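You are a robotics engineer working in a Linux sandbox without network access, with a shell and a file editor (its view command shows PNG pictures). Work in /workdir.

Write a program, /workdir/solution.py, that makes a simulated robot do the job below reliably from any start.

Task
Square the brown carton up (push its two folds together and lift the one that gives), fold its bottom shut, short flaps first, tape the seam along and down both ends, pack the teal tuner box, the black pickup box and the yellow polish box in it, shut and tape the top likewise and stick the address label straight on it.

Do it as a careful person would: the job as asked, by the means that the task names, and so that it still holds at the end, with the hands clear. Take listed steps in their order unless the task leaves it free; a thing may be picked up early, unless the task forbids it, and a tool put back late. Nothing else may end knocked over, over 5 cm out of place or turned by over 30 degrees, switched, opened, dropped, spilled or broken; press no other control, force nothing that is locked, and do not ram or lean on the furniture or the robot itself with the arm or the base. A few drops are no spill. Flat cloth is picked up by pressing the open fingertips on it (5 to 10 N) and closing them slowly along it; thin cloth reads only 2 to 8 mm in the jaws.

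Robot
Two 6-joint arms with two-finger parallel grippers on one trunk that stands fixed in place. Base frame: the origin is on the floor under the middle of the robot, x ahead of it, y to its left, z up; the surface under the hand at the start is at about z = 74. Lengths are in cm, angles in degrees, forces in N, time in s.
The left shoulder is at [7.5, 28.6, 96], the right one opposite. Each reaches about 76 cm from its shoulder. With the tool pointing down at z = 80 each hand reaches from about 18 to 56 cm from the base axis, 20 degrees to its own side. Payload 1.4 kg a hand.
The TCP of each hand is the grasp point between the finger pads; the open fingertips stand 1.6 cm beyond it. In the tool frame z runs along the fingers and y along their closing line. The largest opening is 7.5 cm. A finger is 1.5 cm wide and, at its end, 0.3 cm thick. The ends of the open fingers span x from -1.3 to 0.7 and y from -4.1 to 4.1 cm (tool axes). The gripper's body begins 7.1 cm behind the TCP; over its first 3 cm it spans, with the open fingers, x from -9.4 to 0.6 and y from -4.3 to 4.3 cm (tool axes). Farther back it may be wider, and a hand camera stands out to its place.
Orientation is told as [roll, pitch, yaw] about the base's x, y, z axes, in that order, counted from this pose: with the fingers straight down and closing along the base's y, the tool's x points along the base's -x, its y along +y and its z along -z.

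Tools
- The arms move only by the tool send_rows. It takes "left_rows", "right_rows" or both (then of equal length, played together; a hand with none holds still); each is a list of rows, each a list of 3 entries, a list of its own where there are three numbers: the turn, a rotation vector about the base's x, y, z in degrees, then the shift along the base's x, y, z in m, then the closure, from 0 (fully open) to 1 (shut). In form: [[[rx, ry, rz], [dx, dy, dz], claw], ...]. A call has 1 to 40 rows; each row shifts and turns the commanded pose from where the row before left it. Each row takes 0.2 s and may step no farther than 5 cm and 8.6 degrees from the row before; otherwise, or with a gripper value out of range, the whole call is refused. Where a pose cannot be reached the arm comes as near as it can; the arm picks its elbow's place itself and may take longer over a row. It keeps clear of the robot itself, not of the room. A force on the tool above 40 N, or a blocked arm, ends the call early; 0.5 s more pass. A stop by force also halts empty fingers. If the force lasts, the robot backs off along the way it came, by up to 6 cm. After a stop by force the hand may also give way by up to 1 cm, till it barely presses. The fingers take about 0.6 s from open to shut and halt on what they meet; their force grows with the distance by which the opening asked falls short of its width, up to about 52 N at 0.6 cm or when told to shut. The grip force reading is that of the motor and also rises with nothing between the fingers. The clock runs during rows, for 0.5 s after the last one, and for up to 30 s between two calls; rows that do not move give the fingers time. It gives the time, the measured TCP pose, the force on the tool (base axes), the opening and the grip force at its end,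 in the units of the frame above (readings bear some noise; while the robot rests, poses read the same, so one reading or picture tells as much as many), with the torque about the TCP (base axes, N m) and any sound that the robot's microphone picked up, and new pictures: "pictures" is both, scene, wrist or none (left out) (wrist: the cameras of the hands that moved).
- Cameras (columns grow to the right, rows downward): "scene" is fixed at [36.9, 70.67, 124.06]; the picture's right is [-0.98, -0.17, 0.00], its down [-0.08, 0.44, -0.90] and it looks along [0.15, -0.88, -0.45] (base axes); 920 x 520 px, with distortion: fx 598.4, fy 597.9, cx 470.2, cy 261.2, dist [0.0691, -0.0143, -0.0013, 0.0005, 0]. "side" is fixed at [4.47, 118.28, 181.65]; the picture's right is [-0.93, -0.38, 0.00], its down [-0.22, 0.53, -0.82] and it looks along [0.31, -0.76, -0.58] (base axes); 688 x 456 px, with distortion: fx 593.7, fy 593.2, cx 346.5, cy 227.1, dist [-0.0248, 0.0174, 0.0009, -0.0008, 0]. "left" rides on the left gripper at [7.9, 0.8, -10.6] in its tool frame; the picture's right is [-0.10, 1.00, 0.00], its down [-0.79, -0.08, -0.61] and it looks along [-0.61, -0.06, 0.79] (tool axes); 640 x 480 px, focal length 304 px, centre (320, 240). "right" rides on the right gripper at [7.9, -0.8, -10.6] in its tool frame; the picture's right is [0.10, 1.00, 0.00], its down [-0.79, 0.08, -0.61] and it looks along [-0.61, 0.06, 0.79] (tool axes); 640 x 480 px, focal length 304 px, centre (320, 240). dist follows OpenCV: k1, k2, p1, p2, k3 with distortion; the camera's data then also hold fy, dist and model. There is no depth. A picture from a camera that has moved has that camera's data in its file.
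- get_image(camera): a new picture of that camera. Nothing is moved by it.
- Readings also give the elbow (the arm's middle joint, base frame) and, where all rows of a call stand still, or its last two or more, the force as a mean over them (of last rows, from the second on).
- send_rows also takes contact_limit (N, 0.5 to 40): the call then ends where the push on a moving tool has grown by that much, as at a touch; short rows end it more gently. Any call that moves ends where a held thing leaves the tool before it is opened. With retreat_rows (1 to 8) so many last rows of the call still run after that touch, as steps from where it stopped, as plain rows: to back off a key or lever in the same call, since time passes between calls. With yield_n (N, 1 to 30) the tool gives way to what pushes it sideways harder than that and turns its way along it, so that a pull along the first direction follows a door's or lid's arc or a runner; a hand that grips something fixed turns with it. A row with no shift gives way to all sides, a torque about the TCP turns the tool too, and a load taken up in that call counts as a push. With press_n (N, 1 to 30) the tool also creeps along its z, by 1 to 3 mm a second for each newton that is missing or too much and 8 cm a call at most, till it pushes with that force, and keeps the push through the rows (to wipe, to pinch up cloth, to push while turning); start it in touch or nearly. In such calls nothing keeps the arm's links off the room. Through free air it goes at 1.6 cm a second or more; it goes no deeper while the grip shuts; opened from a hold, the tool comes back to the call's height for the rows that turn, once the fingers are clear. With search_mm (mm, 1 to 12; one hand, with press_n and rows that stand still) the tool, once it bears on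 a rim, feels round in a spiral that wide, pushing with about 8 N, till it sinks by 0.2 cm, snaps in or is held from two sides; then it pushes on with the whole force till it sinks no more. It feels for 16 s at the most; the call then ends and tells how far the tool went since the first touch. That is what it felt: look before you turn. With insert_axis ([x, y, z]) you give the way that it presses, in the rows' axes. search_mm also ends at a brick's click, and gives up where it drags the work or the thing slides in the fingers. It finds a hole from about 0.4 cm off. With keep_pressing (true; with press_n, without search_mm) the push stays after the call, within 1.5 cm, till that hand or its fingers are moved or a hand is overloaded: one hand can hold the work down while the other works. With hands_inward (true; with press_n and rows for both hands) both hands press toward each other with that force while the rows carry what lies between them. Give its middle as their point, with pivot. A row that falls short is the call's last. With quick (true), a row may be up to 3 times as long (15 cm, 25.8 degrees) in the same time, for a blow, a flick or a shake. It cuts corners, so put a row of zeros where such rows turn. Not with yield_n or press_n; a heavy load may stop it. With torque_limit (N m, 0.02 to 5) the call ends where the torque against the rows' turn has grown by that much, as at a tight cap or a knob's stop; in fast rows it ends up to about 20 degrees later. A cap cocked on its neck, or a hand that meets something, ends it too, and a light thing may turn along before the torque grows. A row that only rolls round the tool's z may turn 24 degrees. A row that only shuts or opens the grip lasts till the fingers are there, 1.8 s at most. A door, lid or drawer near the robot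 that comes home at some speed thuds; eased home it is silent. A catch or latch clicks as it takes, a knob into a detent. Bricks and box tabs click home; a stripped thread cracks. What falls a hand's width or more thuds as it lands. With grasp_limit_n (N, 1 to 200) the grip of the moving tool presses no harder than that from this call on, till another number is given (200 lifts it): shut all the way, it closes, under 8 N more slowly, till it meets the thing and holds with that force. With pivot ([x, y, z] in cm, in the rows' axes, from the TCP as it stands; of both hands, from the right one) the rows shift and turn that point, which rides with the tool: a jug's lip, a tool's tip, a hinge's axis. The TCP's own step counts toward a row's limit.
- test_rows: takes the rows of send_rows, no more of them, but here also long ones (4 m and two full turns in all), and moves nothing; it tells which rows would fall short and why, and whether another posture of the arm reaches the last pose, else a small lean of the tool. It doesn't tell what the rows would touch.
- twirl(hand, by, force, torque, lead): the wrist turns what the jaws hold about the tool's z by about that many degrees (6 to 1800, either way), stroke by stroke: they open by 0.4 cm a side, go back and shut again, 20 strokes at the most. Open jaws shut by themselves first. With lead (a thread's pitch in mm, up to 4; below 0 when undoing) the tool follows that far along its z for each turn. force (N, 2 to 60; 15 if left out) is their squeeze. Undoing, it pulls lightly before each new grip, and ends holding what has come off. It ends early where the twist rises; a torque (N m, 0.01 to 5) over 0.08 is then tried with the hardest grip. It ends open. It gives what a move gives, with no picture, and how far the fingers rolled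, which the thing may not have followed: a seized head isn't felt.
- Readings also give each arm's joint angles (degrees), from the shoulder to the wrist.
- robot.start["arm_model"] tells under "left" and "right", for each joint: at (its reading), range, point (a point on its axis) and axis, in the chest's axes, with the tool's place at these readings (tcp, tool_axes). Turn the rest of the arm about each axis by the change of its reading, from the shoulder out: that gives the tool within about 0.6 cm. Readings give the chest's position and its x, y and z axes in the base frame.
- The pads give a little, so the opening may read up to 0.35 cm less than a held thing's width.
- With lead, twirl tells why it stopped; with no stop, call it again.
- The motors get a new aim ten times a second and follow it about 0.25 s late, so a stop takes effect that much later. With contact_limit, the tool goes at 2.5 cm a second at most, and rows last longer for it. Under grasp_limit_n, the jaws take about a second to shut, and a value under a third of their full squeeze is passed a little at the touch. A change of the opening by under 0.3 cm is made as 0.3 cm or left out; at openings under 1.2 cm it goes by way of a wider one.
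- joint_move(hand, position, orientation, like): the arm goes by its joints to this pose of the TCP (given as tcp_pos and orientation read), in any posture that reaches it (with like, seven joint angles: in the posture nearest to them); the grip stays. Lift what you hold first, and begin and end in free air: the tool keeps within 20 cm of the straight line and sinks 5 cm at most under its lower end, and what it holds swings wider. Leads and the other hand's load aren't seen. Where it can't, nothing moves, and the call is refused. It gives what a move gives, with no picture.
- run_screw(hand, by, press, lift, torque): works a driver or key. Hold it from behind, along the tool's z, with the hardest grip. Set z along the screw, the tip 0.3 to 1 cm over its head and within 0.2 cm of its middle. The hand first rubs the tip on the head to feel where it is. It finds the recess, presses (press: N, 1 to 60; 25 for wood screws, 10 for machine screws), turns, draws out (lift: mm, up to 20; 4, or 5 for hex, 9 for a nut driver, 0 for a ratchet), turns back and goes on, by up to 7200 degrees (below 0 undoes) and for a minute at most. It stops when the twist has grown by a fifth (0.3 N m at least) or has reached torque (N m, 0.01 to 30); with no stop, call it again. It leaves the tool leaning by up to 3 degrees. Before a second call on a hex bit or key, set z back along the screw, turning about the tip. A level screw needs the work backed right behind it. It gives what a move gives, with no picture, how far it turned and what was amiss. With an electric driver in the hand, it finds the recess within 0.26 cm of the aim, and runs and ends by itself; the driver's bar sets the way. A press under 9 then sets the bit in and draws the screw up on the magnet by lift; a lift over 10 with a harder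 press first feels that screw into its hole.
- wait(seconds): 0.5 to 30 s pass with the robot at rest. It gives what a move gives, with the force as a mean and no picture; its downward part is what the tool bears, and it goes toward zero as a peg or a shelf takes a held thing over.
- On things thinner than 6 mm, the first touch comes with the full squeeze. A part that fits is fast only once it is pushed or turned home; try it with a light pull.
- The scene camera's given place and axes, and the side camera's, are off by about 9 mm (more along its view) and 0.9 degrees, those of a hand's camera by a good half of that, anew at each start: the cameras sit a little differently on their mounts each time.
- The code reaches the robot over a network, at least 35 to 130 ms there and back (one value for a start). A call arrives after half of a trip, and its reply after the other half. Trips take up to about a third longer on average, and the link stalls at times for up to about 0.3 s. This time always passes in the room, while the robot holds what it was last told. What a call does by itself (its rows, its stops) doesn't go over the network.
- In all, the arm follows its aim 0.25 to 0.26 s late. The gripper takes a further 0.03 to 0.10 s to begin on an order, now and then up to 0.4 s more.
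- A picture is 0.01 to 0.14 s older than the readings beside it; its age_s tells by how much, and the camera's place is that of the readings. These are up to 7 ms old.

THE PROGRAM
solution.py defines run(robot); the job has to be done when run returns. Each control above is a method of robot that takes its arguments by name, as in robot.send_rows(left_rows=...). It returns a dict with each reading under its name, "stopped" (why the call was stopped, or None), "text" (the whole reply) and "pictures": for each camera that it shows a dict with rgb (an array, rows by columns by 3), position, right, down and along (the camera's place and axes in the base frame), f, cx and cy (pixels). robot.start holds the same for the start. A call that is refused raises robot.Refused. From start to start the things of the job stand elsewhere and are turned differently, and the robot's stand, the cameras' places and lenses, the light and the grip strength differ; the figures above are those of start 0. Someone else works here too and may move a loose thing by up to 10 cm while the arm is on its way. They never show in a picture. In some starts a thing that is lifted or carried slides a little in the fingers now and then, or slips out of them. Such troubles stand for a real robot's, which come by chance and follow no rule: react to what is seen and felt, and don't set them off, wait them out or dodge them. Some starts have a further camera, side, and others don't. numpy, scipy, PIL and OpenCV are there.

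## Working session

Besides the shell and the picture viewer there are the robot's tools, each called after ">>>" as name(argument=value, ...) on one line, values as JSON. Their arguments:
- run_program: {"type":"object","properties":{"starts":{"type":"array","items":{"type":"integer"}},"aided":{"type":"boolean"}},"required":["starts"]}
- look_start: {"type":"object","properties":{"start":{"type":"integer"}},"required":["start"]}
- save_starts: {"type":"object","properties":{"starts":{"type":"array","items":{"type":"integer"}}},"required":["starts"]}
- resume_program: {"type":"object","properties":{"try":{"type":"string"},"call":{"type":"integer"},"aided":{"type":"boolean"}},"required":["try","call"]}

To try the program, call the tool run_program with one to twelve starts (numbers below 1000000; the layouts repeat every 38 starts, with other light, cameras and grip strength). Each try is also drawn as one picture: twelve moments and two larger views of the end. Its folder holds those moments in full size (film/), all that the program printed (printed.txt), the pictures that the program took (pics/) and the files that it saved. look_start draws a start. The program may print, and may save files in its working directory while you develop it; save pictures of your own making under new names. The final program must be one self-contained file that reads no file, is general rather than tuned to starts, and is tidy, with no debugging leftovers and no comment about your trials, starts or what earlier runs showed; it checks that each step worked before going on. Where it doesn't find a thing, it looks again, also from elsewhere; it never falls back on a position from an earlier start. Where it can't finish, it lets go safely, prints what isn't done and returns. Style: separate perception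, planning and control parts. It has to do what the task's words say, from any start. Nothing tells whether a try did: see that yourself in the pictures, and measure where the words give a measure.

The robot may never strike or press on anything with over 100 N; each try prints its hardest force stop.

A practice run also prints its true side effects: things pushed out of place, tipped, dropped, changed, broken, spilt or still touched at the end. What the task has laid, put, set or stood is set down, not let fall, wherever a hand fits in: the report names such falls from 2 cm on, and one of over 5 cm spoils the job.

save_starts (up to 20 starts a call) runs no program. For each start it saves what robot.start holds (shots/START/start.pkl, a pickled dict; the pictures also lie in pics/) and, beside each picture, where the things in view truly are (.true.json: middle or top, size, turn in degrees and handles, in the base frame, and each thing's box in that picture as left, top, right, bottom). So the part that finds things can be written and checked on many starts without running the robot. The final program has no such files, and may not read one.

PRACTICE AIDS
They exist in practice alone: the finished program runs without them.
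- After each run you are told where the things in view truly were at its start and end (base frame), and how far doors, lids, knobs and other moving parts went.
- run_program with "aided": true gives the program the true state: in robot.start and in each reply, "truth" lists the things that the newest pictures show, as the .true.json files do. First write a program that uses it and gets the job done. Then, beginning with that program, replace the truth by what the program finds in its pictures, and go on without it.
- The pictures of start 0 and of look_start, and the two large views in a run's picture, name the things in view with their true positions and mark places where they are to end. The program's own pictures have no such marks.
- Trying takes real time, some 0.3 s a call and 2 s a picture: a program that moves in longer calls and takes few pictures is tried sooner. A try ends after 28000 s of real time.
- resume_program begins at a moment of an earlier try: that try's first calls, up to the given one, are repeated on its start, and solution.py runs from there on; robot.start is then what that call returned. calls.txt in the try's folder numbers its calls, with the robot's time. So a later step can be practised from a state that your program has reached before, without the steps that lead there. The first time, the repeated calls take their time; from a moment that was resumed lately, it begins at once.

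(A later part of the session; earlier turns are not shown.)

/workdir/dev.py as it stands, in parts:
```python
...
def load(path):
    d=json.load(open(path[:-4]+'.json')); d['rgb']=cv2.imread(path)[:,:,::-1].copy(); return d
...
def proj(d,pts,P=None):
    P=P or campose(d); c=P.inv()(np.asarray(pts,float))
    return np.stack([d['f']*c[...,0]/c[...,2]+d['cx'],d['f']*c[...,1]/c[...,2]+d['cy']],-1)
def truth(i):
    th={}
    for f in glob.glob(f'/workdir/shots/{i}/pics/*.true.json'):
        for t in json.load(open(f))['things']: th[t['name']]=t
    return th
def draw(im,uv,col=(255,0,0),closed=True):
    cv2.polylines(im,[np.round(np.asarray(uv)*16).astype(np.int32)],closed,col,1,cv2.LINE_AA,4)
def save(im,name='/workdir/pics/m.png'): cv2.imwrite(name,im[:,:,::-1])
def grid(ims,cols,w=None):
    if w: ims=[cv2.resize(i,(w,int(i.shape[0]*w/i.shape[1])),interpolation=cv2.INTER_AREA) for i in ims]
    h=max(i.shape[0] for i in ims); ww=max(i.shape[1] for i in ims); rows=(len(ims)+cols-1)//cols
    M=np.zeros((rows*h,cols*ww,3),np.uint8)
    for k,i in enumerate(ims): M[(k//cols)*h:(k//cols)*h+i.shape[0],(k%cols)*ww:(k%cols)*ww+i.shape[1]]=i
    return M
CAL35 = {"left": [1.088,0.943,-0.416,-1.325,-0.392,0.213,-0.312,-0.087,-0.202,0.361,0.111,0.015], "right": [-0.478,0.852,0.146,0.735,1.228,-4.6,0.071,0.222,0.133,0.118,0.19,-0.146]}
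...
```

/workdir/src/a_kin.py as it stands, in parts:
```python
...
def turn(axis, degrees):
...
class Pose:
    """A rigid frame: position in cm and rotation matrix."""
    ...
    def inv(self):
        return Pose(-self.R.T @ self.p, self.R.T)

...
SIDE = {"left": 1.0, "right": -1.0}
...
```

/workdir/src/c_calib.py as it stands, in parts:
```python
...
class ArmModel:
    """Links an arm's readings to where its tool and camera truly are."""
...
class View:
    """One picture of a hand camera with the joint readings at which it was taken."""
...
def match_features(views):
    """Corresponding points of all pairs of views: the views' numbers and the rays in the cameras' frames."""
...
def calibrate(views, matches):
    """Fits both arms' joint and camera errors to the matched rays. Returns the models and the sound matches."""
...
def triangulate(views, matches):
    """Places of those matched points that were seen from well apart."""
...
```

```bash
cd /workdir && cat exp/e18.py; python3 - <<'E'
exec(open('/workdir/dev.py').read())
for f in ('calib','full'):
    D=pickle.load(open(f'/workdir/runs/030_start35/{f}.pkl','rb')); print(f,type(D),len(D), [ (k,type(v)) for k,v in (D[0].items() if isinstance(D,list) and isinstance(D[0],dict) else [])][:20])
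ims=[]
for h in SIDE:
    d=load(f'shots/35/pics/000_{h}.png'); S=5; x0,y0=(215 if h=='left' else 205),160
    im=cv2.resize(d['rgb'][y0:y0+110,x0:x0+220],None,fx=S,fy=S,interpolation=cv2.INTER_CUBIC); im=(255*(im/255.)**0.5).astype(np.uint8)
    for M,col in ((ArmModel(h).mount,(0,0,255)),(ArmModel(h,CAL35[h]).mount,(255,0,0))):
      for s in (-1,1):
        for w in (0,.3):
          draw(im,(proj(d,np.array([(.7,s*(3.75+w),-3),(.7,s*(3.75+w),1.6),(-1.3,s*(3.75+w),1.6),(-5.6,s*(3.75+w),-3.5)]),M)-(x0,y0))*S-0.5,col,False)
    ims.append(im)
save(grid(ims,1))
E
```

```text
def run(robot):
    g = Rig(robot)
    rng = np.random.default_rng(1)
    shelf = Block(Pose((0, 0, 86)), (40, 120, 14))
    park = {h: Pose((30, 38 * SIDE[h], 100), TOOL_DOWN) for h in SIDE}
    g.move(**park, joint=True)
    data = []
    def safe(h, P):
        if joint_margin(h, P) < 6: return False
        pts = hand_points(h, P, 7.5); q = inverse(h, P); s, e, *_ = arm_points(h, q)
        cam = P(8.3, 0, -11)
        if min(np.linalg.norm(cam - (s + (e - s) * t)) for t in np.linspace(-0.2, 1, 8)) < 9: return False
        return pts[:, 2].min() > 83.5 and shelf.distance(pts) > 0 and (pts[:, 0] - 0.4 * (pts[:, 2] - 74)).max() < 56 and np.abs(pts[:, 1]).max() < 48 and (pts[:, 1] * SIDE[h]).min() > -22
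    for h in SIDE:
        n = 0
        while n < 36:
            p = vec(rng.uniform(30, 55), SIDE[h] * rng.uniform(-10, 32), rng.uniform(85, 100))
            R = turn(Z, rng.uniform(-100, 100)) @ turn(Y, -rng.uniform(-5, 75)) @ turn(X, rng.uniform(-40, 40)) @ TOOL_DOWN
            P = Pose(p, R); C = P @ CAMERA_IN_TOOL[h]
            d = C.R @ unit(vec(0, -0.4, 1))
            if d[2] > -0.55: continue
            hit = C.p + d * (74 - C.p[2]) / d[2]
            if not (35 < hit[0] < 65 and abs(hit[1]) < 35): continue
            if not safe(h, P): continue
            qa, qb = inverse(h, g.cmd[h]), inverse(h, P)
            if not all(safe(h, forward(h, qa + (qb - qa) * t)) for t in np.linspace(0.1, 0.9, 9)): continue
            r = g.move(**{h: P}, joint=True, step=4, ang=8, pictures="wrist"); n += 1
            d = r["pictures"][h]
            data.append(dict(hand=h, pic=d, q=g.q(h), pose=(g.pose(h).p, g.pose(h).R), qprev=qa, force=r[h + "_force"], torque=r[h + "_wrist_torque"], truth=r.get("truth")))
        g.move(**{h: park[h]}, joint=True)
    pickle.dump(data, open("calib.pkl", "wb"))
calib <class 'list'> 72 [('hand', <class 'str'>), ('pic', <class 'dict'>), ('q', <class 'numpy.ndarray'>), ('pose', <class 'tuple'>), ('qprev', <class 'numpy.ndarray'>), ('force', <class 'list'>), ('torque', <class 'list'>), ('truth', <class 'list'>)]
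full <class 'tuple'> 3 []
```

View /workdir/pics/m.png

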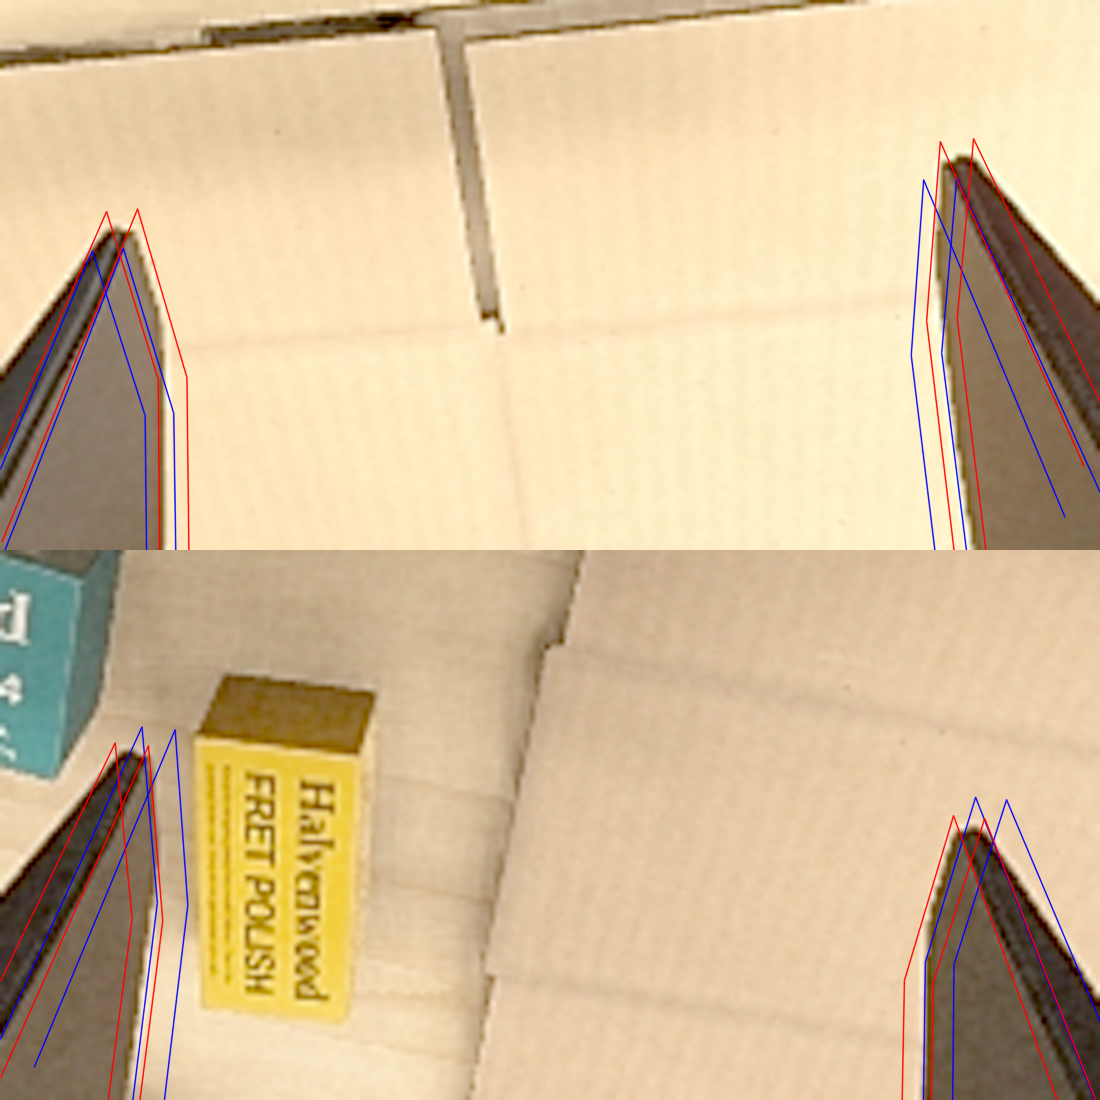

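```bash
cd /workdir && cat > /tmp/cal.py <<'E'
exec(open('/workdir/dev.py').read())
for st in (35,12):
    D=pickle.load(open(f'/workdir/runs/030_start{st}/calib.pkl','rb'))
    D=D[0:14]+D[36:50]
    views=[View(d['hand'],d['pic'],np.array(d['q']) if len(d['q'])==6 else np.delete(d['q'],2),ArmModel(d['hand'])) for d in D]
    m=match_features(views); models,good=calibrate(views,m); P=triangulate(views,good)
    print(st,{h:models[h].errors.round(2).tolist() for h in SIDE})
    T=truth(st); c=T['brown carton']; C=Pose(c['centre'],turn(Z,c['yaw'])); L=C.inv()(P)
    on=(L[:,0]>-10)&(L[:,0]<26)&(abs(L[:,1])<12); off=~((L[:,0]>-12)&(L[:,0]<28)&(abs(L[:,1])<14))&(P[:,2]<75.5)&(P[:,2]>72)
    print(' carton',on.sum(),np.percentile(P[on,2],[25,50,75]),' table',off.sum(),np.percentile(P[off,2],[25,50,75]))
    for n in ('teal tuner box','black pickup box','yellow polish box','address label'):
        t=T[n]; L=Pose(t['centre'],turn(Z,t['yaw'])).inv()(P); s=np.array(t['size'])/2
        k=(abs(L[:,0])<s[0]-.5)&(abs(L[:,1])<s[1]-.5)&(abs(L[:,2]-s[2])<1.5)
        if k.sum(): print('  ',n,t['centre'],k.sum(),(np.percentile(L[k,2],[25,50,75])-s[2]))
E
time python3 /tmp/cal.py
```

```text
35 {'left': [1.11, 0.93, -0.52, -1.27, -0.3, 0.18, -0.33, -0.11, -0.15, 0.38, 0.12, 0.02], 'right': [-0.54, 0.8, 0.12, 0.75, 1.1, -4.56, 0.02, 0.29, 0.09, 0.21, 0.25, -0.16]}
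 carton 311 [74.25 74.38 74.51]  table 420 [73.02 73.47 74.38]
   teal tuner box [42.6, -37.8, 76.0] 17 [-0.96 -0.92 -0.8 ]
   black pickup box [34.5, -32.0, 75.7] 117 [-0.68 -0.63 -0.55]
   yellow polish box [48.4, -27.3, 75.7] 8 [-0.91 -0.79 -0.74]
   address label [63.5, -33.0, 81.5] 1 [-1.37 -1.37 -1.37]
12 {'left': [0.51, 0.57, -0.38, 0.75, 0.85, -0.59, -0.41, 0.35, -0.0, 0.27, 0.06, -0.1], 'right': [0.11, 0.69, -0.55, 1.17, 0.31, -2.25, -0.08, 0.13, -0.51, 0.7, 0.45, -0.08]}
 carton 310 [74.67 74.79 74.89]  table 1010 [73.17 73.43 74.3 ]
   teal tuner box [57.8, -46.6, 76.0] 1 [0.17 0.17 0.17]
   black pickup box [42.4, -40.5, 75.7] 63 [-0.38 -0.33 -0.29]
   yellow polish box [58.1, -34.6, 75.7] 3 [-0.54 -0.53 -0.5 ]
   address label [69.9, -43.3, 81.5] 1 [-0.84 -0.84 -0.84]
real	0m9.138s
user	0m14.101s
sys	0m0.892s
```

```bash
cd /workdir; ls; wc -l src/*.py exp/*.py
```

```text
__pycache__
b.sh
build.sh
dev.py
exp
last.sh
lg.sh
mock.py
mont.py
pics
runs
shots
solution.py
src
start0
tools_summary.py
  157 src/a_kin.py
   68 src/b_body.py
  164 src/c_calib.py
   41 src/d_things.py
  132 src/f_plan.py
  140 src/g_ctl.py
   74 src/x_dev.py
  110 exp/ctl0.py
   15 exp/e1.py
   13 exp/e10.py
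   47 exp/e11.py
   20 exp/e12.py
   22 exp/e13.py
   23 exp/e14.py
   28 exp/e15.py
   28 exp/e16.py
   20 exp/e17.py
   31 exp/e18.py
   17 exp/e2.py
   10 exp/e20.py
   14 exp/e21.py
   22 exp/e22.py
    5 exp/e23.py
    4 exp/e24.py
   14 exp/e25.py
   13 exp/e26.py
   20 exp/e3.py
   20 exp/e4.py
   20 exp/e5.py
   43 exp/e6.py
   16 exp/e7.py
   32 exp/e8.py
   23 exp/e9.py
   23 exp/flipsearch.py
   25 exp/gunsearch.py
   29 exp/lib1.py
   20 exp/lib2.py
   60 exp/lib3.py
 1563 total
```

```bash
cd /workdir; cat src/a_kin.py src/b_body.py src/c_calib.py
```

```text
import itertools
import math
import numpy as np
import cv2
from scipy.spatial.transform import Rotation
from scipy.optimize import least_squares

# ---------------------------------------------------------------- geometry

X, Y, Z = np.eye(3)
TABLE_Z = 74.0
TOOL_DOWN = np.diag([-1.0, 1.0, -1.0])


def vec(*values):
    return np.array(values, float)


def unit(v):
    return np.asarray(v, float) / np.linalg.norm(v)


def turn(axis, degrees):
    x, y, z = axis
    n = math.sqrt(x * x + y * y + z * z)
    x, y, z = x / n, y / n, z / n
    c, s = math.cos(math.radians(degrees)), math.sin(math.radians(degrees))
    k = 1 - c
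    return np.array([[c + x * x * k, x * y * k - z * s, x * z * k + y * s],
                     [x * y * k + z * s, c + y * y * k, y * z * k - x * s],
                     [x * z * k - y * s, y * z * k + x * s, c + z * z * k]])


def rotvec(R):
    return Rotation.from_matrix(R).as_rotvec(degrees=True)


def from_rotvec(v):
    return Rotation.from_rotvec(v, degrees=True).as_matrix()


def from_rpy(rpy):
    return Rotation.from_euler("xyz", rpy, degrees=True).as_matrix() @ TOOL_DOWN


def to_rpy(R):
    return Rotation.from_matrix(R @ TOOL_DOWN).as_euler("xyz", degrees=True)


def tool_axes(along, camera_side):
    """Tool orientation with the fingers along one direction and the camera toward another."""
    z = unit(along)
    x = unit(camera_side - z * np.dot(camera_side, z))
    return np.column_stack([x, np.cross(z, x), z])


def wrap(degrees, period=360.0):
    return (degrees + period / 2) % period - period / 2


class Pose:
    """A rigid frame: position in cm and rotation matrix."""

    def __init__(self, p=(0, 0, 0), R=None):
        self.p = np.array(p, float)
        self.R = np.eye(3) if R is None else np.array(R, float)

    def __matmul__(self, other):
        return Pose(self.p + self.R @ other.p, self.R @ other.R)

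    def __call__(self, *points):
        pts = np.asarray(points[0] if len(points) == 1 else points, float)
        return pts @ self.R.T + self.p

    def inv(self):
        return Pose(-self.R.T @ self.p, self.R.T)

    def shifted(self, d):
        return Pose(self.p + d, self.R)

    def advanced(self, d):
        return Pose(self.p + self.R[:, 2] * d, self.R)

    def turned(self, axis, degrees, about=None):
        T = turn(axis, degrees)
        about = self.p if about is None else about
        return Pose(about + T @ (self.p - about), T @ self.R)

    def toward(self, other, s):
        return Pose(self.p + s * (other.p - self.p), from_rotvec(s * rotvec(other.R @ self.R.T)) @ self.R)

    def gap(self, other):
        return np.linalg.norm(self.p - other.p), np.linalg.norm(rotvec(other.R @ self.R.T))

    @property
    def yaw(self):
        return math.degrees(math.atan2(self.R[1, 0], self.R[0, 0]))


# ---------------------------------------------------------------- arm kinematics

JOINT_LOW = vec(-148, -88, 2, -88, 2, -118)
JOINT_HIGH = vec(173, 118, 175, 88, 178, 118)
SHOULDER_OUT, SHOULDER_Z, UPPER_ARM, FOREARM, FOREARM_BEND, WRIST_LINK = 2.0, 96.0, 26.4, 25.22, 13.76, 7.4
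WRIST_IN_TOOL = vec(-4.4, 0.0, -16.65)
SIDE = {"left": 1.0, "right": -1.0}


def arm_base(hand):
    return vec(6.0, 30.0 * SIDE[hand], SHOULDER_Z)


def arm_points(hand, q):
    """Shoulder, elbow, the two wrist joints and the tool pose at the joint angles q."""
    s = SIDE[hand]
    heading = turn(Z, -s * q[0])
    shoulder = arm_base(hand) + heading @ X * SHOULDER_OUT
    elbow = shoulder + heading @ turn(Y, q[1]) @ Z * UPPER_ARM
    wrist = elbow + heading @ turn(Y, q[1] + q[2] - FOREARM_BEND) @ Z * FOREARM
    link = heading @ turn(Y, q[1] + q[2] + q[3])
    centre = wrist + link @ Z * WRIST_LINK
    R = link @ turn(X, -s * (q[4] - 90)) @ turn(Z, -s * q[5])
    return shoulder, elbow, wrist, centre, Pose(centre - R @ WRIST_IN_TOOL, R)


def forward(hand, q):
    return arm_points(hand, q)[-1]


def inverse(hand, pose):
    """Joint angles of the elbow-up posture for a tool pose, or None beyond the arm's length."""
    s = SIDE[hand]
    w = pose(WRIST_IN_TOOL) - arm_base(hand)
    azimuth = math.degrees(math.atan2(w[1], w[0]))
    local = turn(Z, -azimuth) @ pose.R
    pitch = math.degrees(math.atan2(local[0, 2], local[2, 2])) % 360
    rest = turn(Y, -pitch) @ local
    swing = math.degrees(math.atan2(-rest[1, 2], rest[2, 2]))
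    roll = math.degrees(math.atan2(-rest[0, 1], rest[0, 0]))
    r = math.hypot(w[0], w[1]) - SHOULDER_OUT - WRIST_LINK * math.sin(math.radians(pitch))
    h = w[2] - WRIST_LINK * math.cos(math.radians(pitch))
    c = (r * r + h * h - UPPER_ARM ** 2 - FOREARM ** 2) / (2 * UPPER_ARM * FOREARM)
    if abs(c) > 1:
        return None
    bend = math.acos(c)
    q2 = math.degrees(math.atan2(r, h) - math.atan2(FOREARM * math.sin(bend), UPPER_ARM + FOREARM * c))
    q3 = math.degrees(bend) + FOREARM_BEND
    return vec(-s * azimuth, q2, q3, pitch - q2 - q3, 90 - s * swing, -s * roll)


def joint_margin(hand, pose):
    """Degrees by which a pose stays inside the joint ranges (5 for each cm of reach left); negative beyond them."""
    q = inverse(hand, pose)
    if q is None:
        return -90.0
    stretch = 5 * (UPPER_ARM + FOREARM) * (1 - math.cos(math.radians(q[2] - FOREARM_BEND) / 2))
    return float(min((q - JOINT_LOW).min(), (JOINT_HIGH - q).min(), stretch))


# ---------------------------------------------------------------- the robot's shape

FINGER_SECTIONS = ((1.6, -1.3, 0.25), (0.4, -2.1, 0.45), (-0.8, -3.0, 0.63), (-2.1, -4.3, 1.1), (-3.5, -5.6, 1.6),
                   (-5.0, -7.6, 2.2), (-6.6, -9.5, 2.4))
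FINGER_OUTLINE = np.array([(x, side * depth, z, side / 2) for z, low, thick in FINGER_SECTIONS
                           for x in np.linspace(low, 0.7, int(2.0 - low / 2)) for depth in (0.0, thick) for side in (-1, 1)])
HOUSING = np.array(
    [(x, y, z) for x in np.linspace(-9.4, 0.6, 6) for y in np.linspace(-4.3, 4.3, 5) for z in (-7.1, -8.6, -10.1)
     if abs(y) > 4 or abs(x + 4.4) > 4]
    + [(-4.4 + 3 * math.cos(a), 3 * math.sin(a), z) for a in np.arange(8) * math.pi / 4 for z in (-12.5, -15, -17.5, -20)]
    + [(x, y, z) for x, z in ((9.6, -11.0), (8.3, -9.5), (8.3, -12.6), (6.8, -11.0)) for y in (-1.8, 0.0, 1.8)]
    + [(x, 0.0, -11.0) for x in (2.0, 3.6, 5.2)])
HAND_BULK = np.array([(-6.5, 0, -8.6, 4.6), (-2.0, 0, -8.6, 4.6), (-4.4, 0, -14, 3.5), (8.3, 0, -11, 2.3), (4, 0, -11, 2)])
FINGER_BULK = np.array([(-0.5, side * 0.2, 0.5, 1.3, side / 2) for side in (-1, 1)]
                       + [(x, side, -3.8, 2.2, side / 2) for x in (-1.0, -4.5) for side in (-1, 1)])
FULL_GAP = 7.5
FINGERTIP = vec(-0.3, 0.0, 1.6)
FINGER_TAPER = np.maximum(1.0, 6.0 / (1.601 - FINGER_OUTLINE[:, 2]))


class Block:
    """An oriented box: the pose of its middle and its size."""

    def __init__(self, pose, size):
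        self.pose = pose
        self.size = np.array(size, float)

    def corners(self):
        return self.pose(np.array(list(itertools.product((-0.5, 0.5), repeat=3))) * self.size)

    def distances(self, points):
        """Signed distances of points."""
        d = np.abs((points - self.pose.p) @ self.pose.R) - self.size / 2
        return np.sqrt((np.maximum(d, 0) ** 2).sum(axis=-1)) + np.minimum(d.max(axis=-1), 0)


class Posture:
    """An arm at given joint angles: its outline, and balls that fill it."""

    def __init__(self, hand, q, gap, load=None):
        self.hand, self.q = hand, q
        shoulder, elbow, wrist, centre, self.tool = arm_points(hand, q)
        link = turn(Z, -SIDE[hand] * q[0]) @ turn(Y, q[1] + q[2] + q[3])
        links = np.array([(*centre, 3.3), (*(centre - link[:, 0] * 6.0), 3.3), (*wrist, 4.0)]
                         + [(*(wrist + (elbow - wrist) * t), 3.2) for t in (0.25, 0.5, 0.75, 1.0)])
        fingers = FINGER_OUTLINE[:, :3] + np.outer(FINGER_OUTLINE[:, 3], Y * gap)
        points = self.tool(np.vstack([fingers, HOUSING]))
        hand_balls = np.vstack([HAND_BULK, FINGER_BULK[:, :4] + np.outer(FINGER_BULK[:, 4], (0, gap, 0, 0))])
        load = np.zeros((0, 4)) if load is None else load
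        hand_balls, load = (np.column_stack([self.tool(b[:, :3]), b[:, 3]]) for b in (hand_balls, load))
        self.upper_arm = np.array([(*(shoulder + (elbow - shoulder) * t), 4.0) for t in np.linspace(-0.2, 1, 8)])
        self.outline = np.vstack([np.column_stack([points, np.zeros(len(points))]), links, load])
        self.front = np.vstack([hand_balls, load])
        self.bulk = np.vstack([self.front, links, self.upper_arm])


def ball_gap(some, others):
    between = np.linalg.norm(some[:, None, :3] - others[None, :, :3], axis=-1)
    return float((between - some[:, None, 3] - others[None, :, 3]).min())


def touch_pose(axes, point, direction, gap=0.0):
    """The tool pose at which the fingertips' foremost corner in a direction lies on a point, and that corner."""
    corners = np.array([(x, y * (gap / 2 + 0.25), 1.6) for x in (-1.3, 0.7) for y in (-1, 1)])
    corner = corners[np.argmax(corners @ axes.T @ direction)]
    return Pose(point - axes @ FINGERTIP - direction * (direction @ axes @ (corner - FINGERTIP)), axes), corner


# ---------------------------------------------------------------- perception: the arms' own errors

CAMERA_MOUNT = {"left": Pose((7.95, 0.78, -10.65), from_rotvec((-28.45, -31.34, 91.8))),
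                "right": Pose((7.95, -0.78, -10.65), from_rotvec((-30.6, -27.7, 81.12)))}
GRIPPER_OUTLINE = np.array([(228, 180), (252, 215), (250, 372), (290, 372), (294, 326), (372, 322), (364, 186),
                            (396, 170), (456, 246), (528, 304), (558, 360), (512, 480), (118, 480), (115, 404),
                            (60, 345), (158, 272)])
GEAR_PLAY = vec(0.0, 0.11, 0.11, 0.11, 0.13, 0.0)
GEAR_GIVE = vec(0.0, 0.025, 0.03, 0.3, 0.3, 0.0)


def joint_axes(hand, q):
    """A point on each joint's axis, the axes and the tool pose."""
    s = SIDE[hand]
    shoulder, elbow, wrist, centre, tool = arm_points(hand, q)
    heading = turn(Z, -s * q[0])
    swing = heading @ turn(Y, q[1] + q[2] + q[3])[:, 0]
    points = np.array([arm_base(hand), shoulder, elbow, wrist, centre, centre])
    return points, np.array([-s * Z, heading[:, 1], heading[:, 1], heading[:, 1], -s * swing, -s * tool.R[:, 2]]), tool


def joint_torques(hand, q, force, at):
    """Torques in N m that a force on the tool puts on the joints."""
    points, axes, _ = joint_axes(hand, q)
    return (np.cross(at - points, force) * axes).sum(axis=1) / 100


def weight_torques(hand, q):
    points, axes, tool = joint_axes(hand, q)
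    masses = ((2, 1.4, (points[1] + points[2]) / 2), (3, 1.0, (points[2] + points[3]) / 2), (3, 0.45, points[3]),
              (4, 0.4, points[4]), (6, 0.7, tool(-3.5, 0, -9)))
    torques = np.zeros(6)
    for joints, mass, at in masses:
        lever = at - points[:joints]
        torques[:joints] += 0.0981 * mass * (lever[:, 0] * axes[:joints, 1] - lever[:, 1] * axes[:joints, 0])
    return torques


class ArmModel:
    """Links an arm's readings to where its tool and camera truly are."""

    SPREAD = vec(1.0, 1.0, 1.0, 1.0, 1.0, 3.0, 0.35, 0.35, 0.35, 0.4, 0.4, 0.4)

    def __init__(self, hand, errors=None):
        self.hand = hand
        self.errors = np.zeros(12) if errors is None else np.array(errors, float)
        nominal = CAMERA_MOUNT[hand]
        self.mount = Pose(nominal.p + self.errors[6:9], from_rotvec(self.errors[9:]) @ nominal.R)

    def joint_errors(self, q):
        torques = weight_torques(self.hand, q)
        return self.errors[:6] + GEAR_PLAY * np.tanh(torques / 0.05) + GEAR_GIVE * torques

    def tool(self, readings):
        return forward(self.hand, readings + self.joint_errors(readings))

    def camera(self, readings):
        return self.tool(readings) @ self.mount

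    def readings(self, pose):
        q = inverse(self.hand, pose)
        return None if q is None else q - self.joint_errors(q)


class View:
    """One picture of a hand camera with the joint readings at which it was taken."""

    def __init__(self, hand, picture, readings, model):
        self.hand = hand
        self.rgb = np.ascontiguousarray(picture["rgb"], np.uint8)
        self.f, self.centre = float(picture["f"]), vec(picture["cx"] - 0.5, picture["cy"] - 0.5)
        self.readings = readings
        self.pose = model.camera(readings)
        outline = GRIPPER_OUTLINE if hand == "left" else GRIPPER_OUTLINE * (-1, 1) + (640, 0)
        self.free = cv2.fillPoly(np.ones(self.rgb.shape[:2], np.uint8), [outline.astype(np.int32)], 0)

    def project(self, points):
        local = self.pose.inv()(points)
        return self.centre + self.f * local[..., :2] / np.maximum(local[..., 2:], 0.5)

    def local_rays(self, pixels):
        flat = (np.asarray(pixels, float) - self.centre) / self.f
        rays = np.concatenate([flat, np.ones(flat.shape[:-1] + (1,))], axis=-1)
        return rays / np.linalg.norm(rays, axis=-1, keepdims=True)


def match_features(views):
    """Corresponding points of all pairs of views: the views' numbers and the rays in the cameras' frames."""
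    sift = cv2.SIFT_create(1500, contrastThreshold=0.012)
    rays, codes = [], []
    for view in views:
        spots, code = sift.detectAndCompute(cv2.cvtColor(view.rgb, cv2.COLOR_RGB2GRAY), view.free)
        code = np.ones((0, 128), np.float32) if code is None else code
        rays.append(view.local_rays(np.reshape([spot.pt for spot in spots], (-1, 2)) - 0.25))
        codes.append(np.sqrt(code / code.sum(axis=1, keepdims=True)))
    found = []
    for i, j in itertools.combinations(range(len(views)), 2):
        if min(len(codes[i]), len(codes[j])) < 20:
            continue
        likeness = codes[i] @ codes[j].T
        rows, best, back = np.arange(len(likeness)), likeness.argmax(axis=1), likeness.argmax(axis=0)
        first = 1 - likeness[rows, best]
        likeness[rows, best] = 0
        keep = rows[(first < 0.6 * (1 - likeness.max(axis=1))) & (back[best] == rows)]
        if len(keep) >= 12:
            found.append(np.column_stack([np.full(len(keep), i), np.full(len(keep), j), rays[i][keep], rays[j][best[keep]]]))
    found = np.vstack(found) if found else np.zeros((0, 8))
    return found[:, 0].astype(int), found[:, 1].astype(int), found[:, 2:5], found[:, 5:]


def ray_misses(cameras, matches):
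    """By what angle matched rays miss each other, and how that changes with both cameras' poses."""
    i, j, a, b = matches
    places, axes = np.array([c.p for c in cameras]), np.array([c.R for c in cameras])
    a, b = np.einsum("nij,nj->ni", axes[i], a), np.einsum("nij,nj->ni", axes[j], b)
    base = places[j] - places[i]
    ta, bt, ab = np.cross(base, a), np.cross(b, base), np.cross(a, b)
    norm = np.sqrt((ta ** 2 + bt ** 2).sum(axis=1, keepdims=True)) + 1e-6
    miss = (base * ab).sum(axis=1, keepdims=True) / norm
    by_shift = ab / norm - miss * base / (base ** 2).sum(axis=1, keepdims=True)
    slopes = np.zeros((len(i), len(cameras), 6))
    slopes[np.arange(len(i)), i] = np.hstack([-by_shift, np.radians(np.cross(a, bt) / norm)])
    slopes[np.arange(len(i)), j] = np.hstack([by_shift, np.radians(np.cross(b, ta) / norm)])
    return miss[:, 0], slopes.reshape(len(i), -1)


def calibrate(views, matches):
    """Fits both arms' joint and camera errors to the matched rays. Returns the models and the sound matches."""
    count = len(views)
    spread = np.concatenate([ArmModel.SPREAD] * 2 + [vec(0.05, 0.05, 0.05, 0.1, 0.1, 0.1)] * count)
    chain = np.hstack([np.zeros((6 * count, 24)), np.eye(6 * count)])
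    first = {hand: 12 * k for k, hand in enumerate(SIDE)}
    for n, view in enumerate(views):
        nominal = ArmModel(view.hand).camera(view.readings)
        for k, step in enumerate(np.eye(12) * 0.1):
            moved = ArmModel(view.hand, step).camera(view.readings)
            chain[6 * n:6 * n + 6, first[view.hand] + k] = 10 * np.r_[moved.p - nominal.p, rotvec(moved.R @ nominal.R.T)]
    x = np.zeros(len(spread))
    for step in range(28):
        models = {hand: ArmModel(hand, x[k:k + 12]) for hand, k in first.items()}
        cameras = [models[view.hand].camera(view.readings) for view in views]
        cameras = [Pose(c.p + d[:3], from_rotvec(d[3:]) @ c.R) for c, d in zip(cameras, x[24:].reshape(-1, 6))]
        miss, slopes = ray_misses(cameras, matches)
        scale = max(0.0025, 0.1 * 0.8 ** step)
        weight = 1 / (1 + (miss / scale) ** 2) / scale
        slopes *= weight[:, None]
        normal = chain.T @ (slopes.T @ slopes) @ chain + np.diag(spread ** -2)
        x -= np.linalg.solve(normal, chain.T @ (slopes.T @ (miss * weight)) + x / spread ** 2)
    for view, camera in zip(views, cameras):
        view.pose = camera
    return models, tuple(part[np.abs(miss) < 0.003] for part in matches)


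def triangulate(views, matches):
    """Places of those matched points that were seen from well apart."""
    i, j, a, b = matches
    places, axes = np.array([v.pose.p for v in views]), np.array([v.pose.R for v in views])
    a, b = np.einsum("nij,nj->ni", axes[i], a), np.einsum("nij,nj->ni", axes[j], b)
    across = np.cross(a, b)
    size = (across ** 2).sum(axis=1)
    depth = (np.cross(places[j] - places[i], b) * across).sum(axis=1) / (size + 1e-12)
    return (places[i] + a * depth[:, None])[(size > 0.03) & (depth > 8) & (depth < 70)]
```

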